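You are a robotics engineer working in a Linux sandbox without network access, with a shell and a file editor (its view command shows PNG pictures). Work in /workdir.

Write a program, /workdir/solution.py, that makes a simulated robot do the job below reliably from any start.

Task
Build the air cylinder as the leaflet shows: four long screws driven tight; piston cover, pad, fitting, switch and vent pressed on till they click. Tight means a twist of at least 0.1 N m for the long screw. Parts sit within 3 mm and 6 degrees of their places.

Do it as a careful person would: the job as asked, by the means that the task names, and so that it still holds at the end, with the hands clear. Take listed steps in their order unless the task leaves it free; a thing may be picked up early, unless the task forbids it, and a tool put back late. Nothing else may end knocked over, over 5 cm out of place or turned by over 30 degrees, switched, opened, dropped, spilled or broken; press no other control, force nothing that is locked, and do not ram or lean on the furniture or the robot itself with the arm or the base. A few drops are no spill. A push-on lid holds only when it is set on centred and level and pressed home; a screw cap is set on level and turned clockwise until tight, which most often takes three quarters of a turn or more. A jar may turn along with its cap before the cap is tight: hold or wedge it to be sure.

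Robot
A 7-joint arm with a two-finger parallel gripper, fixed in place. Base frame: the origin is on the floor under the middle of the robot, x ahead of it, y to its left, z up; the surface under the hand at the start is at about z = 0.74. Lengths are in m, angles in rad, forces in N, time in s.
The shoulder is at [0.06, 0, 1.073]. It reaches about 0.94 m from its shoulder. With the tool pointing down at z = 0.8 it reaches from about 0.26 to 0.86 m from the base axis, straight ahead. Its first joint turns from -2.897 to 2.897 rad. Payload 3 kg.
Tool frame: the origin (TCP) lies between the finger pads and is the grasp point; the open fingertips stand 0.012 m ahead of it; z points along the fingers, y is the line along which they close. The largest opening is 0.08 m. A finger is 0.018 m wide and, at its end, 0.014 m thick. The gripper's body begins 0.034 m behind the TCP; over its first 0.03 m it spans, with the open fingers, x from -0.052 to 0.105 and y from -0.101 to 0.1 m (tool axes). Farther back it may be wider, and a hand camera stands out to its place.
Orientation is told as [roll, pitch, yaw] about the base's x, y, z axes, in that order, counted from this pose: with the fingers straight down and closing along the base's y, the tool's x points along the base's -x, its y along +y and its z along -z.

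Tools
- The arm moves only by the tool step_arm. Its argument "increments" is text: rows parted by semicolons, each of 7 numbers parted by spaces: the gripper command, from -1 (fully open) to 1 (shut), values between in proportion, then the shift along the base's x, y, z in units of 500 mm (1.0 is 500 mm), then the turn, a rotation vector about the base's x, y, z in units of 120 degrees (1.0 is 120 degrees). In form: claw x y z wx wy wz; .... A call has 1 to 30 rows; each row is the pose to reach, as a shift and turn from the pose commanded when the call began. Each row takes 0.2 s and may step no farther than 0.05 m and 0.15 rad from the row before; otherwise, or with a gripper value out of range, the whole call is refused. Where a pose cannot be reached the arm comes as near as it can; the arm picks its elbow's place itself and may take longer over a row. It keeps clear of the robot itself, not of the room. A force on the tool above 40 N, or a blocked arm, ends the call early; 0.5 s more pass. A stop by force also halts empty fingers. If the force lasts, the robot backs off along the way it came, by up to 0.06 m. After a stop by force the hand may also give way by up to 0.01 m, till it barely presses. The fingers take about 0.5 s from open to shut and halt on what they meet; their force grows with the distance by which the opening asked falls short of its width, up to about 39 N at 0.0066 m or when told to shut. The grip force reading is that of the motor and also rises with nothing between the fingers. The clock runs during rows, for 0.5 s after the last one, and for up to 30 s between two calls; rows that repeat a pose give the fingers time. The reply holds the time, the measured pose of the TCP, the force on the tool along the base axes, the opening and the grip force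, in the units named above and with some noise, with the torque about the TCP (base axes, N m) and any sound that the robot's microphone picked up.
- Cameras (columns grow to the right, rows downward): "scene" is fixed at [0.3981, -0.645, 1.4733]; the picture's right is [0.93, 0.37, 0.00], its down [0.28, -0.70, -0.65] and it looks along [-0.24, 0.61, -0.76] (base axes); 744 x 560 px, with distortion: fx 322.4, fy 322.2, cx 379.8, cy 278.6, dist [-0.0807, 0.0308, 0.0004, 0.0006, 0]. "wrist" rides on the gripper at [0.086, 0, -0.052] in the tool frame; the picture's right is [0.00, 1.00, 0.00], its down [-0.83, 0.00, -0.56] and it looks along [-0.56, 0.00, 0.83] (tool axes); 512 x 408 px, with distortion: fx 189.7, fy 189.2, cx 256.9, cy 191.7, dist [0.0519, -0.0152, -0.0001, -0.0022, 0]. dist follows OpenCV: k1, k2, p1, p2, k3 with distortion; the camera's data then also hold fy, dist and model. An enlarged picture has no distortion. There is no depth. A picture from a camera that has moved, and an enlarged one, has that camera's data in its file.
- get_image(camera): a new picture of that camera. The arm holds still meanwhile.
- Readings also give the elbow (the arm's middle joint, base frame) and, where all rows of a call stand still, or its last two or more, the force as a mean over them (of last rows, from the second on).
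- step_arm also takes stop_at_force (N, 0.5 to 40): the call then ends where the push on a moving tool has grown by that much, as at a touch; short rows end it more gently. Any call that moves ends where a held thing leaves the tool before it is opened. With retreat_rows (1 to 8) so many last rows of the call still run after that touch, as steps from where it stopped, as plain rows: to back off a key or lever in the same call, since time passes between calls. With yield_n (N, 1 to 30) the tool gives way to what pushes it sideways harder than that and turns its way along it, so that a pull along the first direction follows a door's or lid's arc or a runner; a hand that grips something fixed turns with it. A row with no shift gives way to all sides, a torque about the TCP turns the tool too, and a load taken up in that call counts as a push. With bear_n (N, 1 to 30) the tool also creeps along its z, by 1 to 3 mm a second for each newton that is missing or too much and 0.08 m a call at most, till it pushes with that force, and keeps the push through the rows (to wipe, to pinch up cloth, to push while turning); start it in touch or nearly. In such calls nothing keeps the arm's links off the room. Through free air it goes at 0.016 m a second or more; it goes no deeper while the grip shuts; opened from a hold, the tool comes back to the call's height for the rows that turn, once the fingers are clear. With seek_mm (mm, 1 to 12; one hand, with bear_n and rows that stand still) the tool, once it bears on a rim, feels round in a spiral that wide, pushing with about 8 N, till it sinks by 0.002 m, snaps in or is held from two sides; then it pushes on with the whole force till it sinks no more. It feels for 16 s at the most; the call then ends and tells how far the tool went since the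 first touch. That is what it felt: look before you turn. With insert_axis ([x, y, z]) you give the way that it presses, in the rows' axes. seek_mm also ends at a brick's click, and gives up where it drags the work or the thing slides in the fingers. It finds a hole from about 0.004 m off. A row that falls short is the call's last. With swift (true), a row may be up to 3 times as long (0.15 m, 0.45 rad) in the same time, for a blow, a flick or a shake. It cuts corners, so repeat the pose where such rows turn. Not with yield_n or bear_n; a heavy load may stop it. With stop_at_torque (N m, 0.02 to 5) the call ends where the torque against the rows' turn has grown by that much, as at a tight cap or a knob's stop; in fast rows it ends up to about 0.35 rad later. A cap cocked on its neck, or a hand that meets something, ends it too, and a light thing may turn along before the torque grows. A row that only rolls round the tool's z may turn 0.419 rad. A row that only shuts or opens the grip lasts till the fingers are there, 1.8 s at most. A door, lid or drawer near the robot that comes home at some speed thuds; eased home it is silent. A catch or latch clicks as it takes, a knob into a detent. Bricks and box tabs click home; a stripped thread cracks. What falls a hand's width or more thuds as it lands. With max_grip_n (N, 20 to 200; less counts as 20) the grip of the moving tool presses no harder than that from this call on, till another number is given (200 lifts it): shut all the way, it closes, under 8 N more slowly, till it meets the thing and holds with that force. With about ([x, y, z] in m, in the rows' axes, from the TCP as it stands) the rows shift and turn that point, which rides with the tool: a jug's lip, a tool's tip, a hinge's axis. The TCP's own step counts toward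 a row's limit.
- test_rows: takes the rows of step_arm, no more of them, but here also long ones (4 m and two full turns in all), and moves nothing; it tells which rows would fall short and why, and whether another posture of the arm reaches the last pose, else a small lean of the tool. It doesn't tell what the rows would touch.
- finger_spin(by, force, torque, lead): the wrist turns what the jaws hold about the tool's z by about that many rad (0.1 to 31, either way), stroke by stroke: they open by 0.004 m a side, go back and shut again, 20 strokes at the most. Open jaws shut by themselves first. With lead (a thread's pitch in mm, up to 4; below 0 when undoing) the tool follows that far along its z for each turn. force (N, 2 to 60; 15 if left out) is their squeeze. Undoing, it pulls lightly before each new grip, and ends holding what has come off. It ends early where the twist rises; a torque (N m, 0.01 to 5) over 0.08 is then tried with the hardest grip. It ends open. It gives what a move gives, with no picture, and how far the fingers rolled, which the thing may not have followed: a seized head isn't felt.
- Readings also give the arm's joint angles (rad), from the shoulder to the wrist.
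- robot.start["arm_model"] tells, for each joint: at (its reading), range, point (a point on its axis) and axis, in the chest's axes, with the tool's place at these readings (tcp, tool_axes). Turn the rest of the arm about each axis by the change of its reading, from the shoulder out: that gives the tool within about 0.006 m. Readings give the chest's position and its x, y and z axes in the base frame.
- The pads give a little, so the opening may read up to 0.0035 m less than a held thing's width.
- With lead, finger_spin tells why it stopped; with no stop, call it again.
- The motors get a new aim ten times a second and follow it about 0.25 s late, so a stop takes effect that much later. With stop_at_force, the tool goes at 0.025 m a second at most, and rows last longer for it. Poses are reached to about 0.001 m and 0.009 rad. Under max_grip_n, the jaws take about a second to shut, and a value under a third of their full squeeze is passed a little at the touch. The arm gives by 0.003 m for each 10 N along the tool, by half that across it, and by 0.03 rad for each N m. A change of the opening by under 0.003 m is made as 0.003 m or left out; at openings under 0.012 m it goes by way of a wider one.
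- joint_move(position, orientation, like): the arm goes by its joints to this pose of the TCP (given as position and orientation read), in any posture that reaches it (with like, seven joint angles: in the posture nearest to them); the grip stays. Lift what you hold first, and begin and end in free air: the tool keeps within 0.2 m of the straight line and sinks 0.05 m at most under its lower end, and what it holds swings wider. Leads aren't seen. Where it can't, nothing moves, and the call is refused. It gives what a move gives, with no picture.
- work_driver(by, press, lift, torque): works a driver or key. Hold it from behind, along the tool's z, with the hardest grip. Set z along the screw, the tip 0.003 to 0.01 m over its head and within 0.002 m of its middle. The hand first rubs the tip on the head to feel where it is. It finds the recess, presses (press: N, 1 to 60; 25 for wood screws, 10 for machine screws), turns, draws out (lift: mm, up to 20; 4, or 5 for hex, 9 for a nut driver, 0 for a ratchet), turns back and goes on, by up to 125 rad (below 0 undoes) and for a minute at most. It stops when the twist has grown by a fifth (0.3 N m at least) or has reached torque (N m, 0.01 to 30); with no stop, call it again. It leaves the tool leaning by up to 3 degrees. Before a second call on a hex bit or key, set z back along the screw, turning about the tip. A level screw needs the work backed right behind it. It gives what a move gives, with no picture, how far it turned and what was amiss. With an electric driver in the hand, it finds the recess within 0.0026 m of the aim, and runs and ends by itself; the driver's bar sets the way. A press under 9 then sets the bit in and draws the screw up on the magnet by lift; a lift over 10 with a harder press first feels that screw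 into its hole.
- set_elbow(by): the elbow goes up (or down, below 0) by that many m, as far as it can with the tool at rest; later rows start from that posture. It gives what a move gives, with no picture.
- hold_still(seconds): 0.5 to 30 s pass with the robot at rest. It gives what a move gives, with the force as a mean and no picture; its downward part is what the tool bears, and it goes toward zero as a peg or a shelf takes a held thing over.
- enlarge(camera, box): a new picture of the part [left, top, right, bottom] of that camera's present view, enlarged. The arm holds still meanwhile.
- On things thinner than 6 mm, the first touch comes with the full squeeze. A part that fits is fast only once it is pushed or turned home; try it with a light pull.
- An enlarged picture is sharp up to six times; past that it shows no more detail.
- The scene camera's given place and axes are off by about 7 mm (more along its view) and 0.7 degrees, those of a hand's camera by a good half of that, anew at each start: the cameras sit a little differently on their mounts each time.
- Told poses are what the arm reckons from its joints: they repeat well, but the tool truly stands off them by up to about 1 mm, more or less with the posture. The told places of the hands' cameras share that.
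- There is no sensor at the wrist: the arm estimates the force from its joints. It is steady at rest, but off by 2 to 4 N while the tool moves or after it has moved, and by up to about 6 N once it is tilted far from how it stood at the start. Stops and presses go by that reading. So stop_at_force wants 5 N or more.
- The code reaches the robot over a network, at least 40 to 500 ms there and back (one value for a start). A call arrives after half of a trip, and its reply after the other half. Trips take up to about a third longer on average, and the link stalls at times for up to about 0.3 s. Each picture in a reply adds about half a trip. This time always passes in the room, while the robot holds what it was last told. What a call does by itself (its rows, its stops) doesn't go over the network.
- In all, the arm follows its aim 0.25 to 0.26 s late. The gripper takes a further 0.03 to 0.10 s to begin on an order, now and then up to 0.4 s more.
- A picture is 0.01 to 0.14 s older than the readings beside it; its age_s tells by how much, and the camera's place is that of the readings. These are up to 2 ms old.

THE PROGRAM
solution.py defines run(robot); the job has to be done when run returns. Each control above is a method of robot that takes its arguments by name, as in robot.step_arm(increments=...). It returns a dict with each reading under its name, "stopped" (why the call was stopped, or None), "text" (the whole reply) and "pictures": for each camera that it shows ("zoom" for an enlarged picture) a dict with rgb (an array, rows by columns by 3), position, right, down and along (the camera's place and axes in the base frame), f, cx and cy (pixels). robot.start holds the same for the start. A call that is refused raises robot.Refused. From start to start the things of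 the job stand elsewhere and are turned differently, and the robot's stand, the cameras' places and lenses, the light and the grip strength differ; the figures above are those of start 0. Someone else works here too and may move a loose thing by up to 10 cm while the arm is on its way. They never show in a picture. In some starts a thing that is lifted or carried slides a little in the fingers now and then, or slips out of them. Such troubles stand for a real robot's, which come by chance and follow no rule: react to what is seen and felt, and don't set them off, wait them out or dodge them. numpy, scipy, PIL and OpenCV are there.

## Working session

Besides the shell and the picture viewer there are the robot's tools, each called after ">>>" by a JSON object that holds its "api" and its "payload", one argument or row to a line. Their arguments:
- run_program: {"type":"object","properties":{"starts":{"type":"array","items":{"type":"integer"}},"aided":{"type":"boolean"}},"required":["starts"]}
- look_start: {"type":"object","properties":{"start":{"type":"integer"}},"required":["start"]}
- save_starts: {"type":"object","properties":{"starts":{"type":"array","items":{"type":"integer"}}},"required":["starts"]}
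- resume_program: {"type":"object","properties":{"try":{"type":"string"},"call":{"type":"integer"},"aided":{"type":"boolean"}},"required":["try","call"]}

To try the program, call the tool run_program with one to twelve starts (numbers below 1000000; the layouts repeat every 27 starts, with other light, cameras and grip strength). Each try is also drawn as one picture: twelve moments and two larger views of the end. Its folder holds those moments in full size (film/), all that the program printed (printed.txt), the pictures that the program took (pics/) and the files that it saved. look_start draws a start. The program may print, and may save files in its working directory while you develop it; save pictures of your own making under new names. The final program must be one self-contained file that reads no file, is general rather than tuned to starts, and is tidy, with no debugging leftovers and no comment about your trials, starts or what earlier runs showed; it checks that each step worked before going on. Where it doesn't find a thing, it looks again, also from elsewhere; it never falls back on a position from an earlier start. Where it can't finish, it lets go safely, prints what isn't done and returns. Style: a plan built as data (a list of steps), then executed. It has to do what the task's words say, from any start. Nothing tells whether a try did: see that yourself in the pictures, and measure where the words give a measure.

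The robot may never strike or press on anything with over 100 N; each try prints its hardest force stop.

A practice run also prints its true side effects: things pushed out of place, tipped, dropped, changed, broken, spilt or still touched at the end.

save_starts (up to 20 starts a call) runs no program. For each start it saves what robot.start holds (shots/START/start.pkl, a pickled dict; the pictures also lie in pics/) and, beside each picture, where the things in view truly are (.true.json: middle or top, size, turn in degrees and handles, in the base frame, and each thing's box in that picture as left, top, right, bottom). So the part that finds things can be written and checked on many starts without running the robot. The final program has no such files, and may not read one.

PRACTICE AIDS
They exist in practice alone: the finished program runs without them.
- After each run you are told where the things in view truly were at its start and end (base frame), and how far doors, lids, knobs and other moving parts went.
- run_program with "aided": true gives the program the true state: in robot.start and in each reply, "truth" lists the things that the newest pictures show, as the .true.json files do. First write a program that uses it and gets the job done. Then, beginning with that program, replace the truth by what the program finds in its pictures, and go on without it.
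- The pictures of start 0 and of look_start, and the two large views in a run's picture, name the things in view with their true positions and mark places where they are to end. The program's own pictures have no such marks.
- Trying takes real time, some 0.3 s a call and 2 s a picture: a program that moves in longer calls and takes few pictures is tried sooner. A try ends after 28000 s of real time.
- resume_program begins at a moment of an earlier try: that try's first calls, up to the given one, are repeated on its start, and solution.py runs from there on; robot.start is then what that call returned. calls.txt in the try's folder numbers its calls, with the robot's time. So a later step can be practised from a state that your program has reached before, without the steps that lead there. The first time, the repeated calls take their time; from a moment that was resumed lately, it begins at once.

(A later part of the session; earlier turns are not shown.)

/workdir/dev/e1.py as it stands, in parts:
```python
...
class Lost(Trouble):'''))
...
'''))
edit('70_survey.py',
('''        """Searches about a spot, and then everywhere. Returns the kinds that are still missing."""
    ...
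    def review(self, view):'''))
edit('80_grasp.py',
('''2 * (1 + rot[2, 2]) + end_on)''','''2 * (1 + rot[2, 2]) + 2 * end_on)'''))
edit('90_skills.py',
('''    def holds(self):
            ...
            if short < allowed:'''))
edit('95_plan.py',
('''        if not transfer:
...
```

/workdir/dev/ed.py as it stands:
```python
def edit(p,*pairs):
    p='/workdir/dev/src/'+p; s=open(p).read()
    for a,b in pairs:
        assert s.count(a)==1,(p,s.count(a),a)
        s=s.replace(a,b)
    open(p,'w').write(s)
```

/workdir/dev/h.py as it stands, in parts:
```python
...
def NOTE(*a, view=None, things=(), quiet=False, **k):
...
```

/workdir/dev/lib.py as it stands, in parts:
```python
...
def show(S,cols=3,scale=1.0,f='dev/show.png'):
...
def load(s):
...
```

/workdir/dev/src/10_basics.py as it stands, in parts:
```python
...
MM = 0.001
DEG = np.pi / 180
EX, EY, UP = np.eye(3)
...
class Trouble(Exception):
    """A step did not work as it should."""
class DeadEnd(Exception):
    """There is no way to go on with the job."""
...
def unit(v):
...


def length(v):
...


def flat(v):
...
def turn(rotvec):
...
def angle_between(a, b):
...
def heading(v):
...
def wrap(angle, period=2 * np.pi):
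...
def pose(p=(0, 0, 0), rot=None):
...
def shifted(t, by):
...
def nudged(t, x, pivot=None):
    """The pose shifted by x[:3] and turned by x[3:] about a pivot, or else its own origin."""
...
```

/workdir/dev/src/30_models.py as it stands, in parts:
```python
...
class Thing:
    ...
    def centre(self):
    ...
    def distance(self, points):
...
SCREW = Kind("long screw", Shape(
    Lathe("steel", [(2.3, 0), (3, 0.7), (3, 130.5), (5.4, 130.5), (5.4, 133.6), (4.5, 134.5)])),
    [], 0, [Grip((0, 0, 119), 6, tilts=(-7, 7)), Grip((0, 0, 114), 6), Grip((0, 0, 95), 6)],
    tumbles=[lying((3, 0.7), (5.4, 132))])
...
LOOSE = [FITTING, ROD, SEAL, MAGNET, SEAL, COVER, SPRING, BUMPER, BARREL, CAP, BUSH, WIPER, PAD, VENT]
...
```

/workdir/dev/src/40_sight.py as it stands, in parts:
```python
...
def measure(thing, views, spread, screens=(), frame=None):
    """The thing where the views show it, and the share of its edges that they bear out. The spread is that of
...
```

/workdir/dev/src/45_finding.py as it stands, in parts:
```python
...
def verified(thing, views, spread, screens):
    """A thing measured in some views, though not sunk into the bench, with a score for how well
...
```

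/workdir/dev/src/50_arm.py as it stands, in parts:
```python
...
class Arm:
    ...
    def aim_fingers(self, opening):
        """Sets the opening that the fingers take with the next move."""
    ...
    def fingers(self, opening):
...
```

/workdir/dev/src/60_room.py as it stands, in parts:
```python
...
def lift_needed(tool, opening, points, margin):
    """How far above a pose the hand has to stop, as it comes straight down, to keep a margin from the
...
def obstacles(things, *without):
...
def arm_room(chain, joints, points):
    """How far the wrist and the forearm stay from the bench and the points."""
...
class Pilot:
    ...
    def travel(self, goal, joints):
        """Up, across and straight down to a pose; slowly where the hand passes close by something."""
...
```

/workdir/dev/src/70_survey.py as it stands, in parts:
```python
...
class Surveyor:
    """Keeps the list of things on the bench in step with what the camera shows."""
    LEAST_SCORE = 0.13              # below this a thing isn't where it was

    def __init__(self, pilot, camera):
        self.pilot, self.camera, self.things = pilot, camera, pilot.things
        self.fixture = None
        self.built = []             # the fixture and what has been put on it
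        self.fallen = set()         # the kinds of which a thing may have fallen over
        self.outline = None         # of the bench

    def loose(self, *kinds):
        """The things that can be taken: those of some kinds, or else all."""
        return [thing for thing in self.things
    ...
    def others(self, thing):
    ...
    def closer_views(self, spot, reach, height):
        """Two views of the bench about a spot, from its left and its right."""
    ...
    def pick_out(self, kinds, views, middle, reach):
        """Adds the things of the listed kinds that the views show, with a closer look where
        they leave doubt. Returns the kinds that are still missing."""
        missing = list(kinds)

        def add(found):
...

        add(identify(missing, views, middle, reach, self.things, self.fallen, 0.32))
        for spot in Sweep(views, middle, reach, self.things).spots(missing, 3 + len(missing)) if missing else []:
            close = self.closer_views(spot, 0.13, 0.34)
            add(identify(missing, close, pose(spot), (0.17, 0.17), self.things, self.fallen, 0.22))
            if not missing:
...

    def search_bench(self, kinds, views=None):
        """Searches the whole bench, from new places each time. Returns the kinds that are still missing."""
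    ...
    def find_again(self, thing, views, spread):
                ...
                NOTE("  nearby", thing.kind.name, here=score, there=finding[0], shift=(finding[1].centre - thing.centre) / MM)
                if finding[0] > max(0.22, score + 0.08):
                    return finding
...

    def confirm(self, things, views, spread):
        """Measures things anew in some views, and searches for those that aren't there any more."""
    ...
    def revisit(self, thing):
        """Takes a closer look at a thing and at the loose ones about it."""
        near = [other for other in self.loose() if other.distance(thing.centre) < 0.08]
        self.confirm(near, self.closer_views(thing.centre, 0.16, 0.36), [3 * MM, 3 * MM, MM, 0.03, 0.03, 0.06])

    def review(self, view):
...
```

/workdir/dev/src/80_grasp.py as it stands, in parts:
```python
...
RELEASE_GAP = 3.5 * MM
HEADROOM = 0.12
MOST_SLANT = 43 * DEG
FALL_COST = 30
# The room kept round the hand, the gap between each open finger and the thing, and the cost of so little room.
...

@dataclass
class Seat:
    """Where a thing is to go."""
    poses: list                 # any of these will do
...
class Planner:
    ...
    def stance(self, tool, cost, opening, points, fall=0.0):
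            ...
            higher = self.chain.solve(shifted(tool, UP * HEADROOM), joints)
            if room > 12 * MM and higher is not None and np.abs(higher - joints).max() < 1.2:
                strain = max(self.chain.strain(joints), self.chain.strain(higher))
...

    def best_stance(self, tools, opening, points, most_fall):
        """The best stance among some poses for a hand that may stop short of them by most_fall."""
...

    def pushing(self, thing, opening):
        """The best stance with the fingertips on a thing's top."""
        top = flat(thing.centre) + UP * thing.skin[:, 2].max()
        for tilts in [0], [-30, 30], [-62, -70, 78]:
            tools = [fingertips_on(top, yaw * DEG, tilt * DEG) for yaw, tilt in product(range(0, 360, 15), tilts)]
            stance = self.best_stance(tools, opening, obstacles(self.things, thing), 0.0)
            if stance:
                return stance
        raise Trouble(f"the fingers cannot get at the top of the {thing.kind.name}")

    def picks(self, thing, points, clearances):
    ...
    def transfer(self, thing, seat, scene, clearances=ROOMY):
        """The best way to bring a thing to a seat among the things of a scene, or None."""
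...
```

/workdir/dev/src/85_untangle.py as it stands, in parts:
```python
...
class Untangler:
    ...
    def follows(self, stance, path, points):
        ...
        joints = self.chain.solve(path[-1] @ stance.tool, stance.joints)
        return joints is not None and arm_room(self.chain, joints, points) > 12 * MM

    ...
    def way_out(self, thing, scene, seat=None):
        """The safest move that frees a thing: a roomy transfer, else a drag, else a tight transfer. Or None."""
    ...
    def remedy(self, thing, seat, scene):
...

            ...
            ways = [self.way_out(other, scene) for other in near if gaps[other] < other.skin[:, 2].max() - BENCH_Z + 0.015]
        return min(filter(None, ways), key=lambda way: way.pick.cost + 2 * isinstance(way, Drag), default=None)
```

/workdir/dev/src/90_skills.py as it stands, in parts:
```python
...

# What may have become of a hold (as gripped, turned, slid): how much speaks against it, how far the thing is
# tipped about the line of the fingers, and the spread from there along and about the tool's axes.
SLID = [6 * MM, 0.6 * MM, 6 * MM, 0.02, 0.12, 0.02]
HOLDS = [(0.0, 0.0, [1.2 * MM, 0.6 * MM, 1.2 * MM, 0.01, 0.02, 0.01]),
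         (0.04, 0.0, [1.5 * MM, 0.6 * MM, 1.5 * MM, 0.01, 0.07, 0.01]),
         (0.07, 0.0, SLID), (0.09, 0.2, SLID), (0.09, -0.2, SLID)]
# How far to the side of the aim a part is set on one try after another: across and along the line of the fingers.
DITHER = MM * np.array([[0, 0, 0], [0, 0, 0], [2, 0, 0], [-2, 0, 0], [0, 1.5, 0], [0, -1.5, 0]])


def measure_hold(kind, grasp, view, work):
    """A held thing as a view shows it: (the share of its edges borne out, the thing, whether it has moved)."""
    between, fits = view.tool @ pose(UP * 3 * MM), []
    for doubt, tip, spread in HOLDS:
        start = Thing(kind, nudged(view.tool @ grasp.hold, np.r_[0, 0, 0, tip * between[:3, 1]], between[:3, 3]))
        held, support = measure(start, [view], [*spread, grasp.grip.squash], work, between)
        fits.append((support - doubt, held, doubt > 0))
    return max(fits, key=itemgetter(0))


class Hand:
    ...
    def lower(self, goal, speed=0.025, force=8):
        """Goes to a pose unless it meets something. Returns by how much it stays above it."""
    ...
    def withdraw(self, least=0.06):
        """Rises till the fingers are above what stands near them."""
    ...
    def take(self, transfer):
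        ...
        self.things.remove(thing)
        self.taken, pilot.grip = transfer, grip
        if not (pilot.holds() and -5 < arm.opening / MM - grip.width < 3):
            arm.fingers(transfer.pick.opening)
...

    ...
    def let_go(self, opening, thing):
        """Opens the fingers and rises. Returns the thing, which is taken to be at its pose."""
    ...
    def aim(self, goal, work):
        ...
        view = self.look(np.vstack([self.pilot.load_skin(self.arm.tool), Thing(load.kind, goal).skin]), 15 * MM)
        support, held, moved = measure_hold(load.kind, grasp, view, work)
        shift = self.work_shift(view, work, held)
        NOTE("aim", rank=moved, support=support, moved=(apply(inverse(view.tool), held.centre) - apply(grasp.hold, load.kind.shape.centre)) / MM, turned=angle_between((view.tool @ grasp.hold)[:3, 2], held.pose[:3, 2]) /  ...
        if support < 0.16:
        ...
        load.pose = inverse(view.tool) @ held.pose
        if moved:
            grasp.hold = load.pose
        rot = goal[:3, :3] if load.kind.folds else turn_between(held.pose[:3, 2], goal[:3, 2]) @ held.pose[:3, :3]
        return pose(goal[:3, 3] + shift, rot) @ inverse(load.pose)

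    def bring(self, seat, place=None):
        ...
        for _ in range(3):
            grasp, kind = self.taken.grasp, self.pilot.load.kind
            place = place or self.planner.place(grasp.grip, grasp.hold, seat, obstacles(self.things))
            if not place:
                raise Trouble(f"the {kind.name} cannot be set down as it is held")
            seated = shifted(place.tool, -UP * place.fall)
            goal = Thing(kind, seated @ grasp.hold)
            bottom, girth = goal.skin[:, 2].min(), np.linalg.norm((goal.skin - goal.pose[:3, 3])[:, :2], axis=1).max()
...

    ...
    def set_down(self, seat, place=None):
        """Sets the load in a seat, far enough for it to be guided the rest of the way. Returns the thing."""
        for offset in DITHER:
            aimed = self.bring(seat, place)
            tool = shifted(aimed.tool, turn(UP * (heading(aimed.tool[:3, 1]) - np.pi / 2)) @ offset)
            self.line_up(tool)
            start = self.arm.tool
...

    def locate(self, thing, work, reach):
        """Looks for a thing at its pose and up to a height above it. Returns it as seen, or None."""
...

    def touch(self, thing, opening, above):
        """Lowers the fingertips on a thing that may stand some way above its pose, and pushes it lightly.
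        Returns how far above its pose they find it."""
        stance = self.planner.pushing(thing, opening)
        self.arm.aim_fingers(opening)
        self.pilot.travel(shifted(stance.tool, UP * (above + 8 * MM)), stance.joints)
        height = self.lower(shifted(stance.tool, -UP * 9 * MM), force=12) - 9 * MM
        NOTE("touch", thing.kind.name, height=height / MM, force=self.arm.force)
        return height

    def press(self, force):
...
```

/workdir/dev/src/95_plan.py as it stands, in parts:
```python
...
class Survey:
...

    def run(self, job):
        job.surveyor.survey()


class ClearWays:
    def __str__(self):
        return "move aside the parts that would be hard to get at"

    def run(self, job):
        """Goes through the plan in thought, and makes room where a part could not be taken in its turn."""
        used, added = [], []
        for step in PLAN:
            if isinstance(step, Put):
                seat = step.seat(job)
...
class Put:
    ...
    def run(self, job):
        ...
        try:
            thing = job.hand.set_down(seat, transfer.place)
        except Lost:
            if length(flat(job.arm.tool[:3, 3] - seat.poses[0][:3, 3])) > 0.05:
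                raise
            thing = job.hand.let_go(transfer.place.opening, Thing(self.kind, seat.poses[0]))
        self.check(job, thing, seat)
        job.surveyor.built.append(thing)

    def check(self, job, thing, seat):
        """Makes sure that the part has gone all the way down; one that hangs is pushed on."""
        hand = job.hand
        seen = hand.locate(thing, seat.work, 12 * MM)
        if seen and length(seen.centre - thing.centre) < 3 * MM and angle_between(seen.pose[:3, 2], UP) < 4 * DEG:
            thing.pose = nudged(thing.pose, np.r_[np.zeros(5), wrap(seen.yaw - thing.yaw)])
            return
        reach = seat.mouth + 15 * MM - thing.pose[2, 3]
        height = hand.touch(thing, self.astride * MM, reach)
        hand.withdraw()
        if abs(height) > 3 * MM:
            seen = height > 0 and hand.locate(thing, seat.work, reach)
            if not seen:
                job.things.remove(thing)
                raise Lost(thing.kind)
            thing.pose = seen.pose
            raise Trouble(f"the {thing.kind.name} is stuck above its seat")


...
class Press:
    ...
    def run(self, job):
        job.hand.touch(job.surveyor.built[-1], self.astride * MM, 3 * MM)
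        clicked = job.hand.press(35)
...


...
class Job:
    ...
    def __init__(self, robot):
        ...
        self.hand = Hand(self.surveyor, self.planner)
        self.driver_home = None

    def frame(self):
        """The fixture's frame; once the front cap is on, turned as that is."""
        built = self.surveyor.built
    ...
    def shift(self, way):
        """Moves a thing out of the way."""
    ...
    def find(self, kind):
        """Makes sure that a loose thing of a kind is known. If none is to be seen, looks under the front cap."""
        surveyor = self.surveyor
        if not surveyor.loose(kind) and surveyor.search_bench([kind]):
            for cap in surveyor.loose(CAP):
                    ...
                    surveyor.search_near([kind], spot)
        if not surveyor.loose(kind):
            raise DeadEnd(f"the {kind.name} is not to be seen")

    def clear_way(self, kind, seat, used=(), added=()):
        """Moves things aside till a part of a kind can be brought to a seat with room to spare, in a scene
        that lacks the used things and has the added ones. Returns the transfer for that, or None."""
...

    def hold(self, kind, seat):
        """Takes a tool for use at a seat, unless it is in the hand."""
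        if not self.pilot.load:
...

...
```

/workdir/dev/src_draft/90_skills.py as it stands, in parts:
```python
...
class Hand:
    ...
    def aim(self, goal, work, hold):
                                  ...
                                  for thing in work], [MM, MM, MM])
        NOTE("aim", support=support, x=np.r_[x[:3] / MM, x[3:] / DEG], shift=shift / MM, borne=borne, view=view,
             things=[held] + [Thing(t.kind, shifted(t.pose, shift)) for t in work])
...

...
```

```bash
cd /workdir; for r in 137 142 145 139 154; do echo == $r; awk '/plan long screw/{p=1} /STATE/{if($0 !~ /long screw in/)p=0} p' runs/033_start$r/log.txt | grep ' aim \|lowered\|plan long\|TROUBLE' | cut -c1-125 | head -22; done
```

```text
== 137
 471.4 plan long screw cost=[0.07 1.19] fall=19.10 tilt=[-0.00 0.00]
 488.7 aim rank=0.00 support=0.48 moved=[0.23 0.04 0.08] turned=0.10 shift=[0.21 -0.01 0.02] #53
 490.7 aim rank=0.00 support=0.54 moved=[0.42 0.03 0.42] turned=0.15 shift=[0.26 -0.23 -0.35] #54
 497.5 lowered short=-0.05 fall=19.10 force=[0.40 -1.60 0.80]
 499.9 plan long screw cost=[0.74 1.05] fall=13.64 tilt=[-0.00 0.00]
 513.7 TROUBLE the long screw has gone astray 
 519.3 plan long screw cost=[0.19 1.22] fall=19.10 tilt=[-0.00 0.00]
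 538.9 aim rank=0.00 support=0.56 moved=[0.10 -0.22 0.40] turned=0.25 shift=[0.14 0.09 -0.01] #58
 540.8 aim rank=0.00 support=0.59 moved=[0.24 -0.16 0.50] turned=0.16 shift=[-0.20 -0.10 -0.25] #59
 547.4 lowered short=-0.33 fall=19.10 force=[-0.20 -1.80 -0.10]
 549.9 plan long screw cost=[0.60 1.23] fall=19.10 tilt=[-0.00 0.00]
 565.5 aim rank=0.00 support=0.53 moved=[0.33 -0.17 0.12] turned=0.25 shift=[0.02 0.05 -0.04] #62
 567.6 aim rank=0.00 support=0.53 moved=[0.44 -0.17 0.24] turned=0.30 shift=[0.15 0.19 -0.13] #63
 574.3 lowered short=-0.40 fall=19.10 force=[1.70 -0.30 0.80]
 576.8 plan long screw cost=[0.03 1.18] fall=19.10 tilt=[-0.00 0.00]
 590.7 aim rank=0.00 support=0.53 moved=[-0.10 0.07 -0.60] turned=0.22 shift=[-0.07 -0.19 -0.07] #66
 592.7 aim rank=0.00 support=0.54 moved=[0.04 0.10 -0.60] turned=0.31 shift=[0.02 0.03 0.07] #67
 599.4 lowered short=0.05 fall=19.10 force=[-1.00 -0.10 0.90]
== 142
 488.3 plan long screw cost=[0.03 1.18] fall=19.10 tilt=[-0.00 0.00]
 508.5 aim rank=0.00 support=0.62 moved=[-0.29 0.23 -0.18] turned=0.06 shift=[-0.11 -0.06 -0.02] #50
 510.9 aim rank=0.00 support=0.64 moved=[-0.19 0.23 -0.17] turned=0.03 shift=[-0.08 0.09 0.03] #51
 518.3 lowered short=0.53 fall=19.10 force=[0.60 1.10 0.60]
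 521.2 plan long screw cost=[0.04 1.24] fall=19.10 tilt=[-0.00 0.01]
 539.6 aim rank=0.00 support=0.66 moved=[-0.20 0.12 -0.45] turned=0.15 shift=[0.07 -0.23 -0.07] #54
 542.0 aim rank=0.00 support=0.67 moved=[-0.16 0.11 -0.37] turned=0.14 shift=[-0.09 -0.13 -0.12] #55
 549.3 lowered short=-0.12 fall=19.10 force=[0.10 0.70 -0.40]
 552.2 plan long screw cost=[0.08 1.25] fall=19.10 tilt=[-0.00 0.01]
 571.1 aim rank=0.00 support=0.67 moved=[0.17 0.15 0.52] turned=0.11 shift=[-0.15 -0.17 -0.17] #58
 573.8 aim rank=0.00 support=0.67 moved=[0.24 0.16 0.37] turned=0.07 shift=[0.10 0.24 -0.18] #59
 581.3 lowered short=-0.41 fall=19.10 force=[0.80 1.20 -1.50]
 584.4 plan long screw cost=[0.12 1.19] fall=19.57 tilt=[-5.00 -5.00]
 603.7 aim rank=0.00 support=0.69 moved=[0.09 0.18 0.52] turned=0.11 shift=[-0.15 0.07 -0.11] #62
 606.2 aim rank=0.00 support=0.63 moved=[0.22 0.25 0.52] turned=0.13 shift=[0.02 0.12 -0.18] #63
 613.6 lowered short=-0.19 fall=19.57 force=[1.40 -1.20 -1.00]
== 145
 446.5 plan long screw cost=[0.03 1.18] fall=19.10 tilt=[-0.00 0.00]
 460.9 aim rank=0.00 support=0.61 moved=[-0.35 0.35 -0.15] turned=0.18 shift=[-0.06 0.11 -0.25] #52
 462.6 aim rank=0.00 support=0.59 moved=[-0.32 0.31 0.16] turned=0.25 shift=[0.26 -0.22 -0.40] #53
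 468.9 lowered short=-0.34 fall=19.10 force=[-0.80 0.90 -1.20]
 471.2 plan long screw cost=[0.03 1.24] fall=19.10 tilt=[-0.00 0.00]
 486.5 aim rank=0.00 support=0.61 moved=[-0.34 0.27 -0.20] turned=0.13 shift=[-0.17 0.11 -0.11] #56
 489.1 aim rank=0.00 support=0.62 moved=[-0.33 0.26 -0.21] turned=0.13 shift=[0.09 -0.09 -0.16] #57
 495.4 lowered short=0.09 fall=19.10 force=[-0.60 1.30 1.50]
 497.7 plan long screw cost=[0.04 1.25] fall=19.10 tilt=[-0.00 0.00]
 513.6 aim rank=0.00 support=0.66 moved=[0.03 0.25 -0.12] turned=0.12 shift=[-0.05 0.08 -0.39] #60
 515.3 aim rank=0.00 support=0.68 moved=[-0.03 0.25 -0.10] turned=0.06 shift=[-0.16 0.41 -0.30] #61
 521.8 lowered short=-0.07 fall=19.10 force=[-2.80 -0.60 0.80]
 524.1 plan long screw cost=[0.05 1.18] fall=19.10 tilt=[-0.00 0.00]
 539.4 aim rank=0.00 support=0.58 moved=[-0.21 0.38 -0.07] turned=0.13 shift=[-0.35 0.09 0.15] #64
 541.2 aim rank=0.00 support=0.59 moved=[-0.07 0.34 -0.06] turned=0.08 shift=[-0.24 0.19 0.39] #65
 547.0 lowered short=-0.90 fall=19.10 force=[-0.50 -0.20 1.00]
== 139
 530.5 plan long screw cost=[0.11 1.20] fall=19.10 tilt=[-0.00 -0.01]
 552.1 aim rank=0.00 support=0.58 moved=[-0.13 0.06 -0.17] turned=0.10 shift=[0.19 0.13 0.26] #54
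 554.3 aim rank=0.00 support=0.66 moved=[0.00 -0.00 -0.24] turned=0.11 shift=[-0.02 0.31 0.12] #55
 561.1 lowered short=-0.86 fall=19.10 force=[-0.50 0.10 1.20]
 563.9 plan long screw cost=[0.28 1.21] fall=19.10 tilt=[0.00 -0.00]
 587.6 aim rank=0.00 support=0.72 moved=[-0.09 -0.06 0.41] turned=0.23 shift=[-0.30 0.34 0.09] #58
 589.7 aim rank=0.00 support=0.69 moved=[0.02 -0.01 0.44] turned=0.19 shift=[-0.08 0.12 -0.02] #59
 596.4 lowered short=-0.30 fall=19.10 force=[-0.80 -0.50 2.20]
 598.9 plan long screw cost=[0.66 1.22] fall=19.10 tilt=[-0.00 -0.00]
 617.8 aim rank=0.00 support=0.71 moved=[0.23 -0.05 0.39] turned=0.08 shift=[-0.22 0.05 0.11] #62
 619.9 aim rank=1.00 support=0.72 moved=[2.28 0.02 0.46] turned=2.10 shift=[-0.02 0.11 0.19] #63
 624.4 lowered short=103.93 fall=19.10 force=[-0.20 -0.50 2.30]
 626.3 aim rank=0.00 support=0.73 moved=[0.11 0.06 -0.10] turned=0.14 shift=[-0.07 0.26 0.25] #64
 628.5 aim rank=0.00 support=0.73 moved=[-0.16 -0.02 -0.06] turned=0.09 shift=[-0.13 0.13 0.31] #65
 633.1 lowered short=104.31 fall=18.96 force=[-0.90 0.50 2.20]
 635.5 aim rank=0.00 support=0.70 moved=[0.07 -0.00 -0.17] turned=0.11 shift=[-0.13 0.09 0.10] #66
 637.6 aim rank=0.00 support=0.72 moved=[-0.06 -0.03 -0.17] turned=0.01 shift=[-0.15 0.17 0.04] #67
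 642.1 lowered short=104.68 fall=18.96 force=[-0.60 -0.30 2.30]
 644.3 aim rank=0.00 support=0.72 moved=[-0.01 0.01 -0.23] turned=0.12 shift=[-0.09 0.10 0.20] #68
 646.4 aim rank=0.00 support=0.73 moved=[-0.24 -0.05 -0.20] turned=0.07 shift=[-0.24 0.38 0.30] #69
 650.9 lowered short=104.15 fall=18.96 force=[-0.10 0.90 3.30]
 653.1 aim rank=1.00 support=0.67 moved=[0.95 -0.04 -0.38] turned=1.25 shift=[0.04 0.24 -0.02] #70
== 154
 522.4 plan long screw cost=[0.00 1.18] fall=19.10 tilt=[-0.00 -0.01]
 541.1 aim rank=0.00 support=0.51 moved=[-0.00 0.06 0.08] turned=0.07 shift=[0.08 0.29 -0.26] #52
 543.5 aim rank=0.00 support=0.50 moved=[0.23 -0.10 0.01] turned=0.17 shift=[0.16 0.22 -0.30] #53
 550.0 lowered short=-0.95 fall=19.10 force=[-0.40 0.10 0.70]
 552.9 plan long screw cost=[0.00 1.24] fall=19.10 tilt=[-0.00 0.00]
 572.8 aim rank=0.00 support=0.56 moved=[0.09 -0.31 0.77] turned=0.32 shift=[-0.13 0.29 -0.16] #56
 575.1 aim rank=1.00 support=0.54 moved=[2.24 -0.35 0.77] turned=2.00 shift=[-0.14 0.21 -0.18] #57
 580.1 lowered short=104.62 fall=19.10 force=[1.30 0.80 1.70]
 582.6 aim rank=0.00 support=0.54 moved=[0.30 0.02 0.17] turned=0.13 shift=[-0.10 0.05 -0.22] #58
 584.8 aim rank=0.00 support=0.57 moved=[0.23 -0.02 0.21] turned=0.07 shift=[-0.08 0.05 -0.19] #59
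 589.1 lowered short=104.30 fall=18.82 force=[1.00 2.30 2.80]
 591.4 aim rank=0.00 support=0.51 moved=[0.22 -0.01 0.35] turned=0.02 shift=[-0.09 0.21 -0.13] #60
 593.8 aim rank=0.00 support=0.57 moved=[0.05 -0.01 0.06] turned=0.07 shift=[0.02 0.08 -0.15] #61
 598.9 lowered short=104.22 fall=18.82 force=[1.40 2.10 3.00]
 601.3 aim rank=0.00 support=0.55 moved=[0.09 0.04 -0.02] turned=0.09 shift=[0.01 0.05 -0.21] #62
 603.6 aim rank=0.00 support=0.55 moved=[-0.01 -0.04 -0.00] turned=0.03 shift=[0.29 0.23 -0.04] #63
 608.8 lowered short=104.37 fall=18.82 force=[0.60 1.10 3.00]
 611.2 aim rank=0.00 support=0.57 moved=[0.19 0.03 0.19] turned=0.06 shift=[0.23 0.23 -0.05] #64
 613.5 aim rank=0.00 support=0.56 moved=[-0.01 -0.03 0.03] turned=0.03 shift=[0.14 0.16 -0.15] #65
 618.6 lowered short=104.25 fall=18.82 force=[1.40 0.60 1.80]
 621.1 aim rank=0.00 support=0.54 moved=[0.07 0.04 -0.07] turned=0.11 shift=[0.07 0.31 -0.10] #66
 623.5 aim rank=0.00 support=0.57 moved=[-0.02 -0.04 -0.06] turned=0.03 shift=[0.05 0.30 -0.05] #67
```

```bash
cd /workdir; cat > /tmp/e2.py <<'EOF'
import sys; sys.path.insert(0,'dev')
from ed import edit
edit('90_skills.py',
('''# What may have become of a hold (as gripped, turned, slid): how much speaks against it, how far the thing is
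# tipped about the line of the fingers, and the spread from there along and about the tool's axes.
SLID = [6 * MM, 0.6 * MM, 6 * MM, 0.02, 0.12, 0.02]
HOLDS = [(0.0, 0.0, [1.2 * MM, 0.6 * MM, 1.2 * MM, 0.01, 0.02, 0.01]),
         (0.04, 0.0, [1.5 * MM, 0.6 * MM, 1.5 * MM, 0.01, 0.07, 0.01]),
         (0.07, 0.0, SLID), (0.09, 0.2, SLID), (0.09, -0.2, SLID)]
''','''# The spread of a held thing's pose along and about the tool's axes.
STEADY = [1.2 * MM, 0.6 * MM, 1.2 * MM, 0.01, 0.02, 0.01]
TURNED = [1.5 * MM, 0.6 * MM, 1.5 * MM, 0.01, 0.07, 0.01]
SLID = [6 * MM, 0.6 * MM, 6 * MM, 0.02, 0.12, 0.02]
SLID_STRAIGHT = [2 * MM, 0.6 * MM, 6 * MM, 0.01, 0.01, 0.01]
# What may have become of a hold since it was last seen: how much speaks against that, how far the thing has tipped
# about the line of the fingers, and the spread from there. A screw tips along the line of sight, where it doesn't show.
CHANGES = [(0.02, 0.0, STEADY), (0.04, 0.0, TURNED), (0.07, 0.0, SLID), (0.09, 0.2, SLID), (0.09, -0.2, SLID)]
SCREW_CHANGES = [(0.02, 0.0, STEADY), (0.07, 0.0, SLID_STRAIGHT)]
'''),
('DITHER = MM * np.array([[0, 0, 0], [0, 0, 0], [2, 0, 0], [-2, 0, 0], [0, 1.5, 0], [0, -1.5, 0]])',
 'DITHER = [(0, 0), (0, 0), (2.2, 0), (-2.2, 0), (0, 1.5), (0, -1.5), (4.5, 0), (-4.5, 0)]'),
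('# How far to the side of the aim a part is set on one try after another: across and along the line of the fingers.',
 '# How many mm beside the aim a part is set on one try after another: across and along the line of the fingers.'),
('''def measure_hold(kind, grasp, view, work):
    """A held thing as a view shows it: (the share of its edges borne out, the thing, whether it has moved)."""
    between, fits = view.tool @ pose(UP * 3 * MM), []
    for doubt, tip, spread in HOLDS:
        start = Thing(kind, nudged(view.tool @ grasp.hold, np.r_[0, 0, 0, tip * between[:3, 1]], between[:3, 3]))
        held, support = measure(start, [view], [*spread, grasp.grip.squash], work, between)
        fits.append((support - doubt, held, doubt > 0))
    return max(fits, key=itemgetter(0))
''','''def measure_hold(load, grasp, view, work):
    """A held thing as a view shows it, still as it was gripped or else changed: (share of edges borne out, thing)."""
    between, fits = view.tool @ pose(UP * 3 * MM), []
    changes = [(load.pose, *change) for change in (SCREW_CHANGES if load.kind is SCREW else CHANGES)]
    for hold, doubt, tip, spread in [(grasp.hold, 0.0, 0.0, STEADY), *changes]:
        start = Thing(load.kind, nudged(view.tool @ hold, np.r_[0, 0, 0, tip * between[:3, 1]], between[:3, 3]))
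        held, support = measure(start, [view], [*spread, grasp.grip.squash], work, between)
        fits.append((support - doubt, held))
        RANK[:] = [doubt] if fits[-1] is max(fits, key=itemgetter(0)) else RANK  # NOTE(
    return max(fits, key=itemgetter(0))
'''.replace("        RANK[:] = [doubt] if fits[-1] is max(fits, key=itemgetter(0)) else RANK  # NOTE(\n","").replace("    return max(fits","    NOTE(\"  holds\", fits=[fit[0] for fit in fits])\n    return max(fits")),
('''        self.taken, pilot.grip = transfer, grip
''','''        self.taken, pilot.grip = replace(transfer, pick=replace(transfer.pick, tool=arm.tool)), grip
'''),
('''        support, held, moved = measure_hold(load.kind, grasp, view, work)
''','''        support, held = measure_hold(load, grasp, view, work)
'''),
('NOTE("aim", rank=moved, support','NOTE("aim", support'),
('''        if moved:
            grasp.hold = load.pose
''',''),
('''            grasp, kind = self.taken.grasp, self.pilot.load.kind
            place = place or self.planner.place(grasp.grip, grasp.hold, seat, obstacles(self.things))
''','''            kind, hold = self.pilot.load.kind, self.pilot.load.pose
            place = place or self.planner.place(self.pilot.grip, hold, seat, obstacles(self.things))
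'''),
('goal = Thing(kind, seated @ grasp.hold)','goal = Thing(kind, seated @ hold)'),
('''        for offset in DITHER:
''','''        for across, along in np.array(DITHER) * MM:
'''),
('''            tool = shifted(aimed.tool, turn(UP * (heading(aimed.tool[:3, 1]) - np.pi / 2)) @ offset)
''','''            line = unit(flat(aimed.tool[:3, 1]))
            tool = shifted(aimed.tool, across * np.cross(line, UP) + along * line)
'''),
('''    def touch(self, thing, opening, above):
        """Lowers the fingertips on a thing that may stand some way above its pose, and pushes it lightly.
        Returns how far above its pose they find it."""
        stance = self.planner.pushing(thing, opening)
        self.arm.aim_fingers(opening)
        self.pilot.travel(shifted(stance.tool, UP * (above + 8 * MM)), stance.joints)
        height = self.lower(shifted(stance.tool, -UP * 9 * MM), force=12) - 9 * MM
        NOTE("touch", thing.kind.name, height=height / MM, force=self.arm.force)
        return height
''','''    def touch(self, stance, above):
        """Lowers the fingertips on a thing that may stand some way above its seat, and pushes it lightly.
        Returns how far above its seat they find it."""
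        seated = shifted(stance.tool, -UP * stance.fall)
        self.arm.aim_fingers(stance.opening)
        self.pilot.travel(shifted(seated, UP * (above + 8 * MM)), stance.joints)
        self.lower(stance.tool if stance.fall else shifted(seated, -UP * 9 * MM), force=12)
        NOTE("touch", height=(self.arm.tool[2, 3] - seated[2, 3]) / MM, fall=stance.fall / MM, force=self.arm.force)
        return self.arm.tool[2, 3] - seated[2, 3]
'''))
edit('80_grasp.py',
('''    def pushing(self, thing, opening):
        """The best stance with the fingertips on a thing's top."""
''','''    def pushing(self, thing, opening, scene, slack):
        """The best stance with the fingertips on a thing's top, or within some slack above it; or None."""
'''),
('''            stance = self.best_stance(tools, opening, obstacles(self.things, thing), 0.0)
            if stance:
                return stance
        raise Trouble(f"the fingers cannot get at the top of the {thing.kind.name}")
''','''            stance = self.best_stance(tools, opening, obstacles(scene, thing), slack)
            if stance:
                return stance
        return None
'''),
('''HEADROOM = 0.12
''','''HEADROOM = 0.12
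ARM_ROOM = 12 * MM
'''),
('if room > 12 * MM and higher','if room > ARM_ROOM and higher'))
edit('85_untangle.py',
('arm_room(self.chain, joints, points) > 12 * MM','arm_room(self.chain, joints, points) > ARM_ROOM'),
('''        return min(filter(None, ways), key=lambda way: way.pick.cost + 2 * isinstance(way, Drag), default=None)
''','''        return min(filter(None, ways), key=lambda way: way.pick.cost + 2 * isinstance(way, Drag), default=None)

    def push_remedy(self, thing, opening, slack):
        """A move of a loose part that keeps the fingertips from a thing's top, or None."""
        loose = self.surveyor.loose(*LOOSE)
        stance = self.planner.pushing(thing, opening, [other for other in self.things if other not in loose], slack)
        blockers = [other for other in loose if stance and (
            lift_needed(stance.tool, opening, other.skin, 3 * MM)
            or arm_room(self.chain, stance.joints, other.skin) < ARM_ROOM)]
        return next(filter(None, (self.way_out(other, self.things) for other in blockers)), None)
'''))
edit('95_plan.py',
('''    def run(self, job):
        seat = self.seat(job)
        job.find(self.kind)
''','''    def run(self, job):
        if not job.unchecked:
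            job.surveyor.built.append(self.put(job, self.seat(job)))
            job.unchecked = True
        trouble = self.check(job, *job.surveyor.built[::-1])
        job.unchecked = False
        if trouble:
            job.surveyor.built.pop()
            raise trouble

    def put(self, job, seat):
        job.find(self.kind)
'''),
('''        try:
            thing = job.hand.set_down(seat, transfer.place)
''','''        try:
            return job.hand.set_down(seat, transfer.place)
'''),
('''            thing = job.hand.let_go(transfer.place.opening, Thing(self.kind, seat.poses[0]))
        self.check(job, thing, seat)
        job.surveyor.built.append(thing)

    def check(self, job, thing, seat):
        """Makes sure that the part has gone all the way down; one that hangs is pushed on."""
        hand = job.hand
        seen = hand.locate(thing, seat.work, 12 * MM)
        if seen and length(seen.centre - thing.centre) < 3 * MM and angle_between(seen.pose[:3, 2], UP) < 4 * DEG:
            thing.pose = nudged(thing.pose, np.r_[np.zeros(5), wrap(seen.yaw - thing.yaw)])
            return
        reach = seat.mouth + 15 * MM - thing.pose[2, 3]
        height = hand.touch(thing, self.astride * MM, reach)
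        hand.withdraw()
        if abs(height) > 3 * MM:
            seen = height > 0 and hand.locate(thing, seat.work, reach)
            if not seen:
                job.things.remove(thing)
                raise Lost(thing.kind)
            thing.pose = seen.pose
            raise Trouble(f"the {thing.kind.name} is stuck above its seat")
''','''            return job.hand.let_go(transfer.place.opening, Thing(self.kind, seat.poses[0]))

    def check(self, job, thing, *work):
        """Sees or feels whether the part has gone all the way down, and pushes on one that hangs.
        Returns what is amiss with it, if anything."""
        hand, reach = job.hand, (self.mouth + 15 - self.height) * MM
        seen = hand.locate(thing, work, 12 * MM)
        if not is_seated(seen, thing):
            hanging = hand.locate(thing, work, reach) or thing
            slack = max(0.0, hanging.centre[2] - thing.centre[2] - 10 * MM)
            stance = job.clear_top(thing, self.astride * MM, slack)
            height = hand.touch(stance, reach)
            hand.withdraw()
            if abs(height) < 3 * MM and not stance.fall:
                return None
            seen = height > 0 and hand.locate(thing, work, reach)
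        if is_seated(seen, thing):
            thing.pose = nudged(thing.pose, np.r_[np.zeros(5), wrap(seen.yaw - thing.yaw)])
            return None
        if seen:
            thing.pose = seen.pose
            return Trouble(f"the {thing.kind.name} is stuck above its seat")
        job.things.remove(thing)
        return Lost(thing.kind)
'''),
('''@dataclass
class Put:
''','''def is_seated(seen, thing):
    return bool(seen) and length(seen.centre - thing.centre) < 3 * MM and angle_between(seen.pose[:3, 2], UP) < 4 * DEG


@dataclass
class Put:
'''),
('job.hand.touch(job.surveyor.built[-1], self.astride * MM, 3 * MM)','job.hand.touch(job.clear_top(job.surveyor.built[-1], self.astride * MM), 3 * MM)'),
('''        self.driver_home = None

''','''        self.driver_home = None
        self.unchecked = False      # the part that was put last has yet to be checked

'''),
('''        """Makes sure that a loose thing of a kind is known. If none is to be seen, looks under the front cap."""
''','''        """Makes sure that a loose thing of a kind is known. If none is to be seen, looks under the
        front cap, and then for one that has fallen over or lies on top of something."""
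'''),
('''        if not surveyor.loose(kind):
            raise DeadEnd(f"the {kind.name} is not to be seen")
''','''        if not surveyor.loose(kind):
            surveyor.fallen.add(kind)
            if surveyor.search_bench([kind]):
                raise DeadEnd(f"the {kind.name} is not to be seen")
'''),
('''    def hold(self, kind, seat):
''','''    def clear_top(self, thing, opening, slack=0.0):
        """Moves parts aside till the fingertips can get at a thing's top. Returns the stance for that."""
        for moves_left in (3, 2, 1, 0):
            stance = self.planner.pushing(thing, opening, self.things, slack)
            if stance:
                return stance
            remedy = moves_left and self.untangler.push_remedy(thing, opening, slack)
            if not remedy:
                break
            self.shift(remedy)
        raise Trouble(f"the fingers cannot get at the top of the {thing.kind.name}")

    def hold(self, kind, seat):
'''))
edit('70_survey.py',
('''        """Takes a closer look at a thing and at the loose ones about it."""
        near = [other for other in self.loose() if other.distance(thing.centre) < 0.08]
        self.confirm(near, self.closer_views(thing.centre, 0.16, 0.36), [3 * MM, 3 * MM, MM, 0.03, 0.03, 0.06])
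''','''        """Takes a closer look at a thing and at the loose ones about it, and gives it up if it stays doubtful."""
        near = [other for other in self.loose() if other.distance(thing.centre) < 0.08]
        views, spread = self.closer_views(thing.centre, 0.16, 0.36), [3 * MM, 3 * MM, MM, 0.03, 0.03, 0.06]
        self.confirm(near, views, spread)
        if thing in self.things and verified(thing, views, spread, self.others(thing))[0] < self.SURE_SCORE:
            self.things.remove(thing)
'''),
('''    LEAST_SCORE = 0.13              # below this a thing isn't where it was
''','''    LEAST_SCORE = 0.13              # below this a thing isn't where it was
    FAIR_SCORE = 0.22               # enough for a thing that is found in a close view
    SURE_SCORE = 0.32
'''),
('self.things, self.fallen, 0.32))','self.things, self.fallen, self.SURE_SCORE))'),
('self.things, self.fallen, 0.22))','self.things, self.fallen, self.FAIR_SCORE))'),
('max(0.22, score + 0.08)','max(self.FAIR_SCORE, score + 0.08)'))
EOF
python3 /tmp/e2.py; cat dev/t3.out
```

```text
033_start149 35s bad=[] missing=[('rod', [])] nspots=4 low=[('piston cover', 0.35), ('spring', 0.34)]
0 31s bad=[] missing=[] nspots=0 low=[('rod', 0.48)]
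1 33s bad=[] missing=[('rod', [[0]])] nspots=4 low=[]
2 32s bad=[] missing=[('rod', [[0, 1]])] nspots=4 low=[]
3 33s bad=[] missing=[('rod', [[0]]), ('wiper', [])] nspots=5 low=[]
4 32s bad=[] missing=[] nspots=0 low=[('fitting', 0.34), ('rod', 0.41)]
5 28s bad=[] missing=[] nspots=0 low=[('rod', 0.35)]
6 31s bad=[] missing=[] nspots=0 low=[('rod', 0.45)]
7 31s bad=[] missing=[('fitting', [[]])] nspots=4 low=[('rod', 0.52), ('barrel', 0.33)]
8 29s bad=[] missing=[('rod', [[0, 3]]), ('barrel', [[0, 1, 3]])] nspots=5 low=[('spring', 0.34)]
9 30s bad=[] missing=[] nspots=0 low=[('rod', 0.43), ('spring', 0.35), ('fitting', 0.34), ('seal', 0.35)]
10 32s bad=[] missing=[('rod', [[0]])] nspots=4 low=[]
```

```bash
cd /workdir; sleep 420; cat dev/t3.out | tail -n +13
```

```text
11 33s bad=[] missing=[('rod', [[0, 1]])] nspots=4 low=[('fitting', 0.36), ('spring', 0.35)]
12 33s bad=[] missing=[('rod', [[0]]), ('barrel', [[1, 2]])] nspots=5 low=[]
13 30s bad=[] missing=[] nspots=0 low=[('rod', 0.45), ('fitting', 0.34)]
14 38s bad=[] missing=[('fitting', [[2]]), ('rod', [[4]]), ('barrel', [[1]])] nspots=6 low=[]
17 35s bad=[] missing=[('rod', [[0, 2]]), ('barrel', [[1, 2]])] nspots=5 low=[]
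20 31s bad=[] missing=[('rod', [[0]])] nspots=4 low=[]
22 34s bad=[] missing=[('fitting', [[]]), ('rod', [[0, 1]])] nspots=5 low=[('spring', 0.33), ('barrel', 0.33)]
24 29s bad=[] missing=[('rod', [[0]])] nspots=4 low=[('spring', 0.35)]
26 31s bad=[] missing=[('rod', [[0, 1]])] nspots=4 low=[]
033_start137 31s bad=[] missing=[('rod', [[0, 1]])] nspots=4 low=[('spring', 0.34)]
033_start139 30s bad=[] missing=[('rod', [[0]]), ('barrel', [[3]])] nspots=5 low=[]
033_start142 25s bad=[] missing=[] nspots=0 low=[('rod', 0.48)]
033_start145 30s bad=[] missing=[('rod', [[0]]), ('barrel', [[1, 3]])] nspots=5 low=[]
033_start147 35s bad=[] missing=[('fitting', [[3]]), ('rod', [[0]]), ('barrel', [[1, 5]])] nspots=6 low=[('spring', 0.33)]
033_start149 33s bad=[] missing=[('rod', [])] nspots=4 low=[('piston cover', 0.35), ('spring', 0.34)]
033_start150 33s bad=[] missing=[('rod', [[0]])] nspots=4 low=[('spring', 0.33)]
033_start151 32s bad=[] missing=[('rod', [[0, 4]]), ('barrel', [[1, 2]])] nspots=5 low=[]
033_start153 29s bad=[] missing=[('fitting', [[2]]), ('rod', [[1]]), ('spring', [[0]])] nspots=6 low=[('barrel', 0.35), ('pad', 0.34)]
033_start154 27s bad=[] missing=[('fitting', [[1]])] nspots=4 low=[('rod', 0.44), ('magnet', 0.34)]
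033_start156 28s bad=[] missing=[('rod', [[0]]), ('spring', [[1]])] nspots=5 low=[('fitting', 0.35)]
033_start157 26s bad=[] missing=[('rod', [[0, 1]])] nspots=4 low=[]
```

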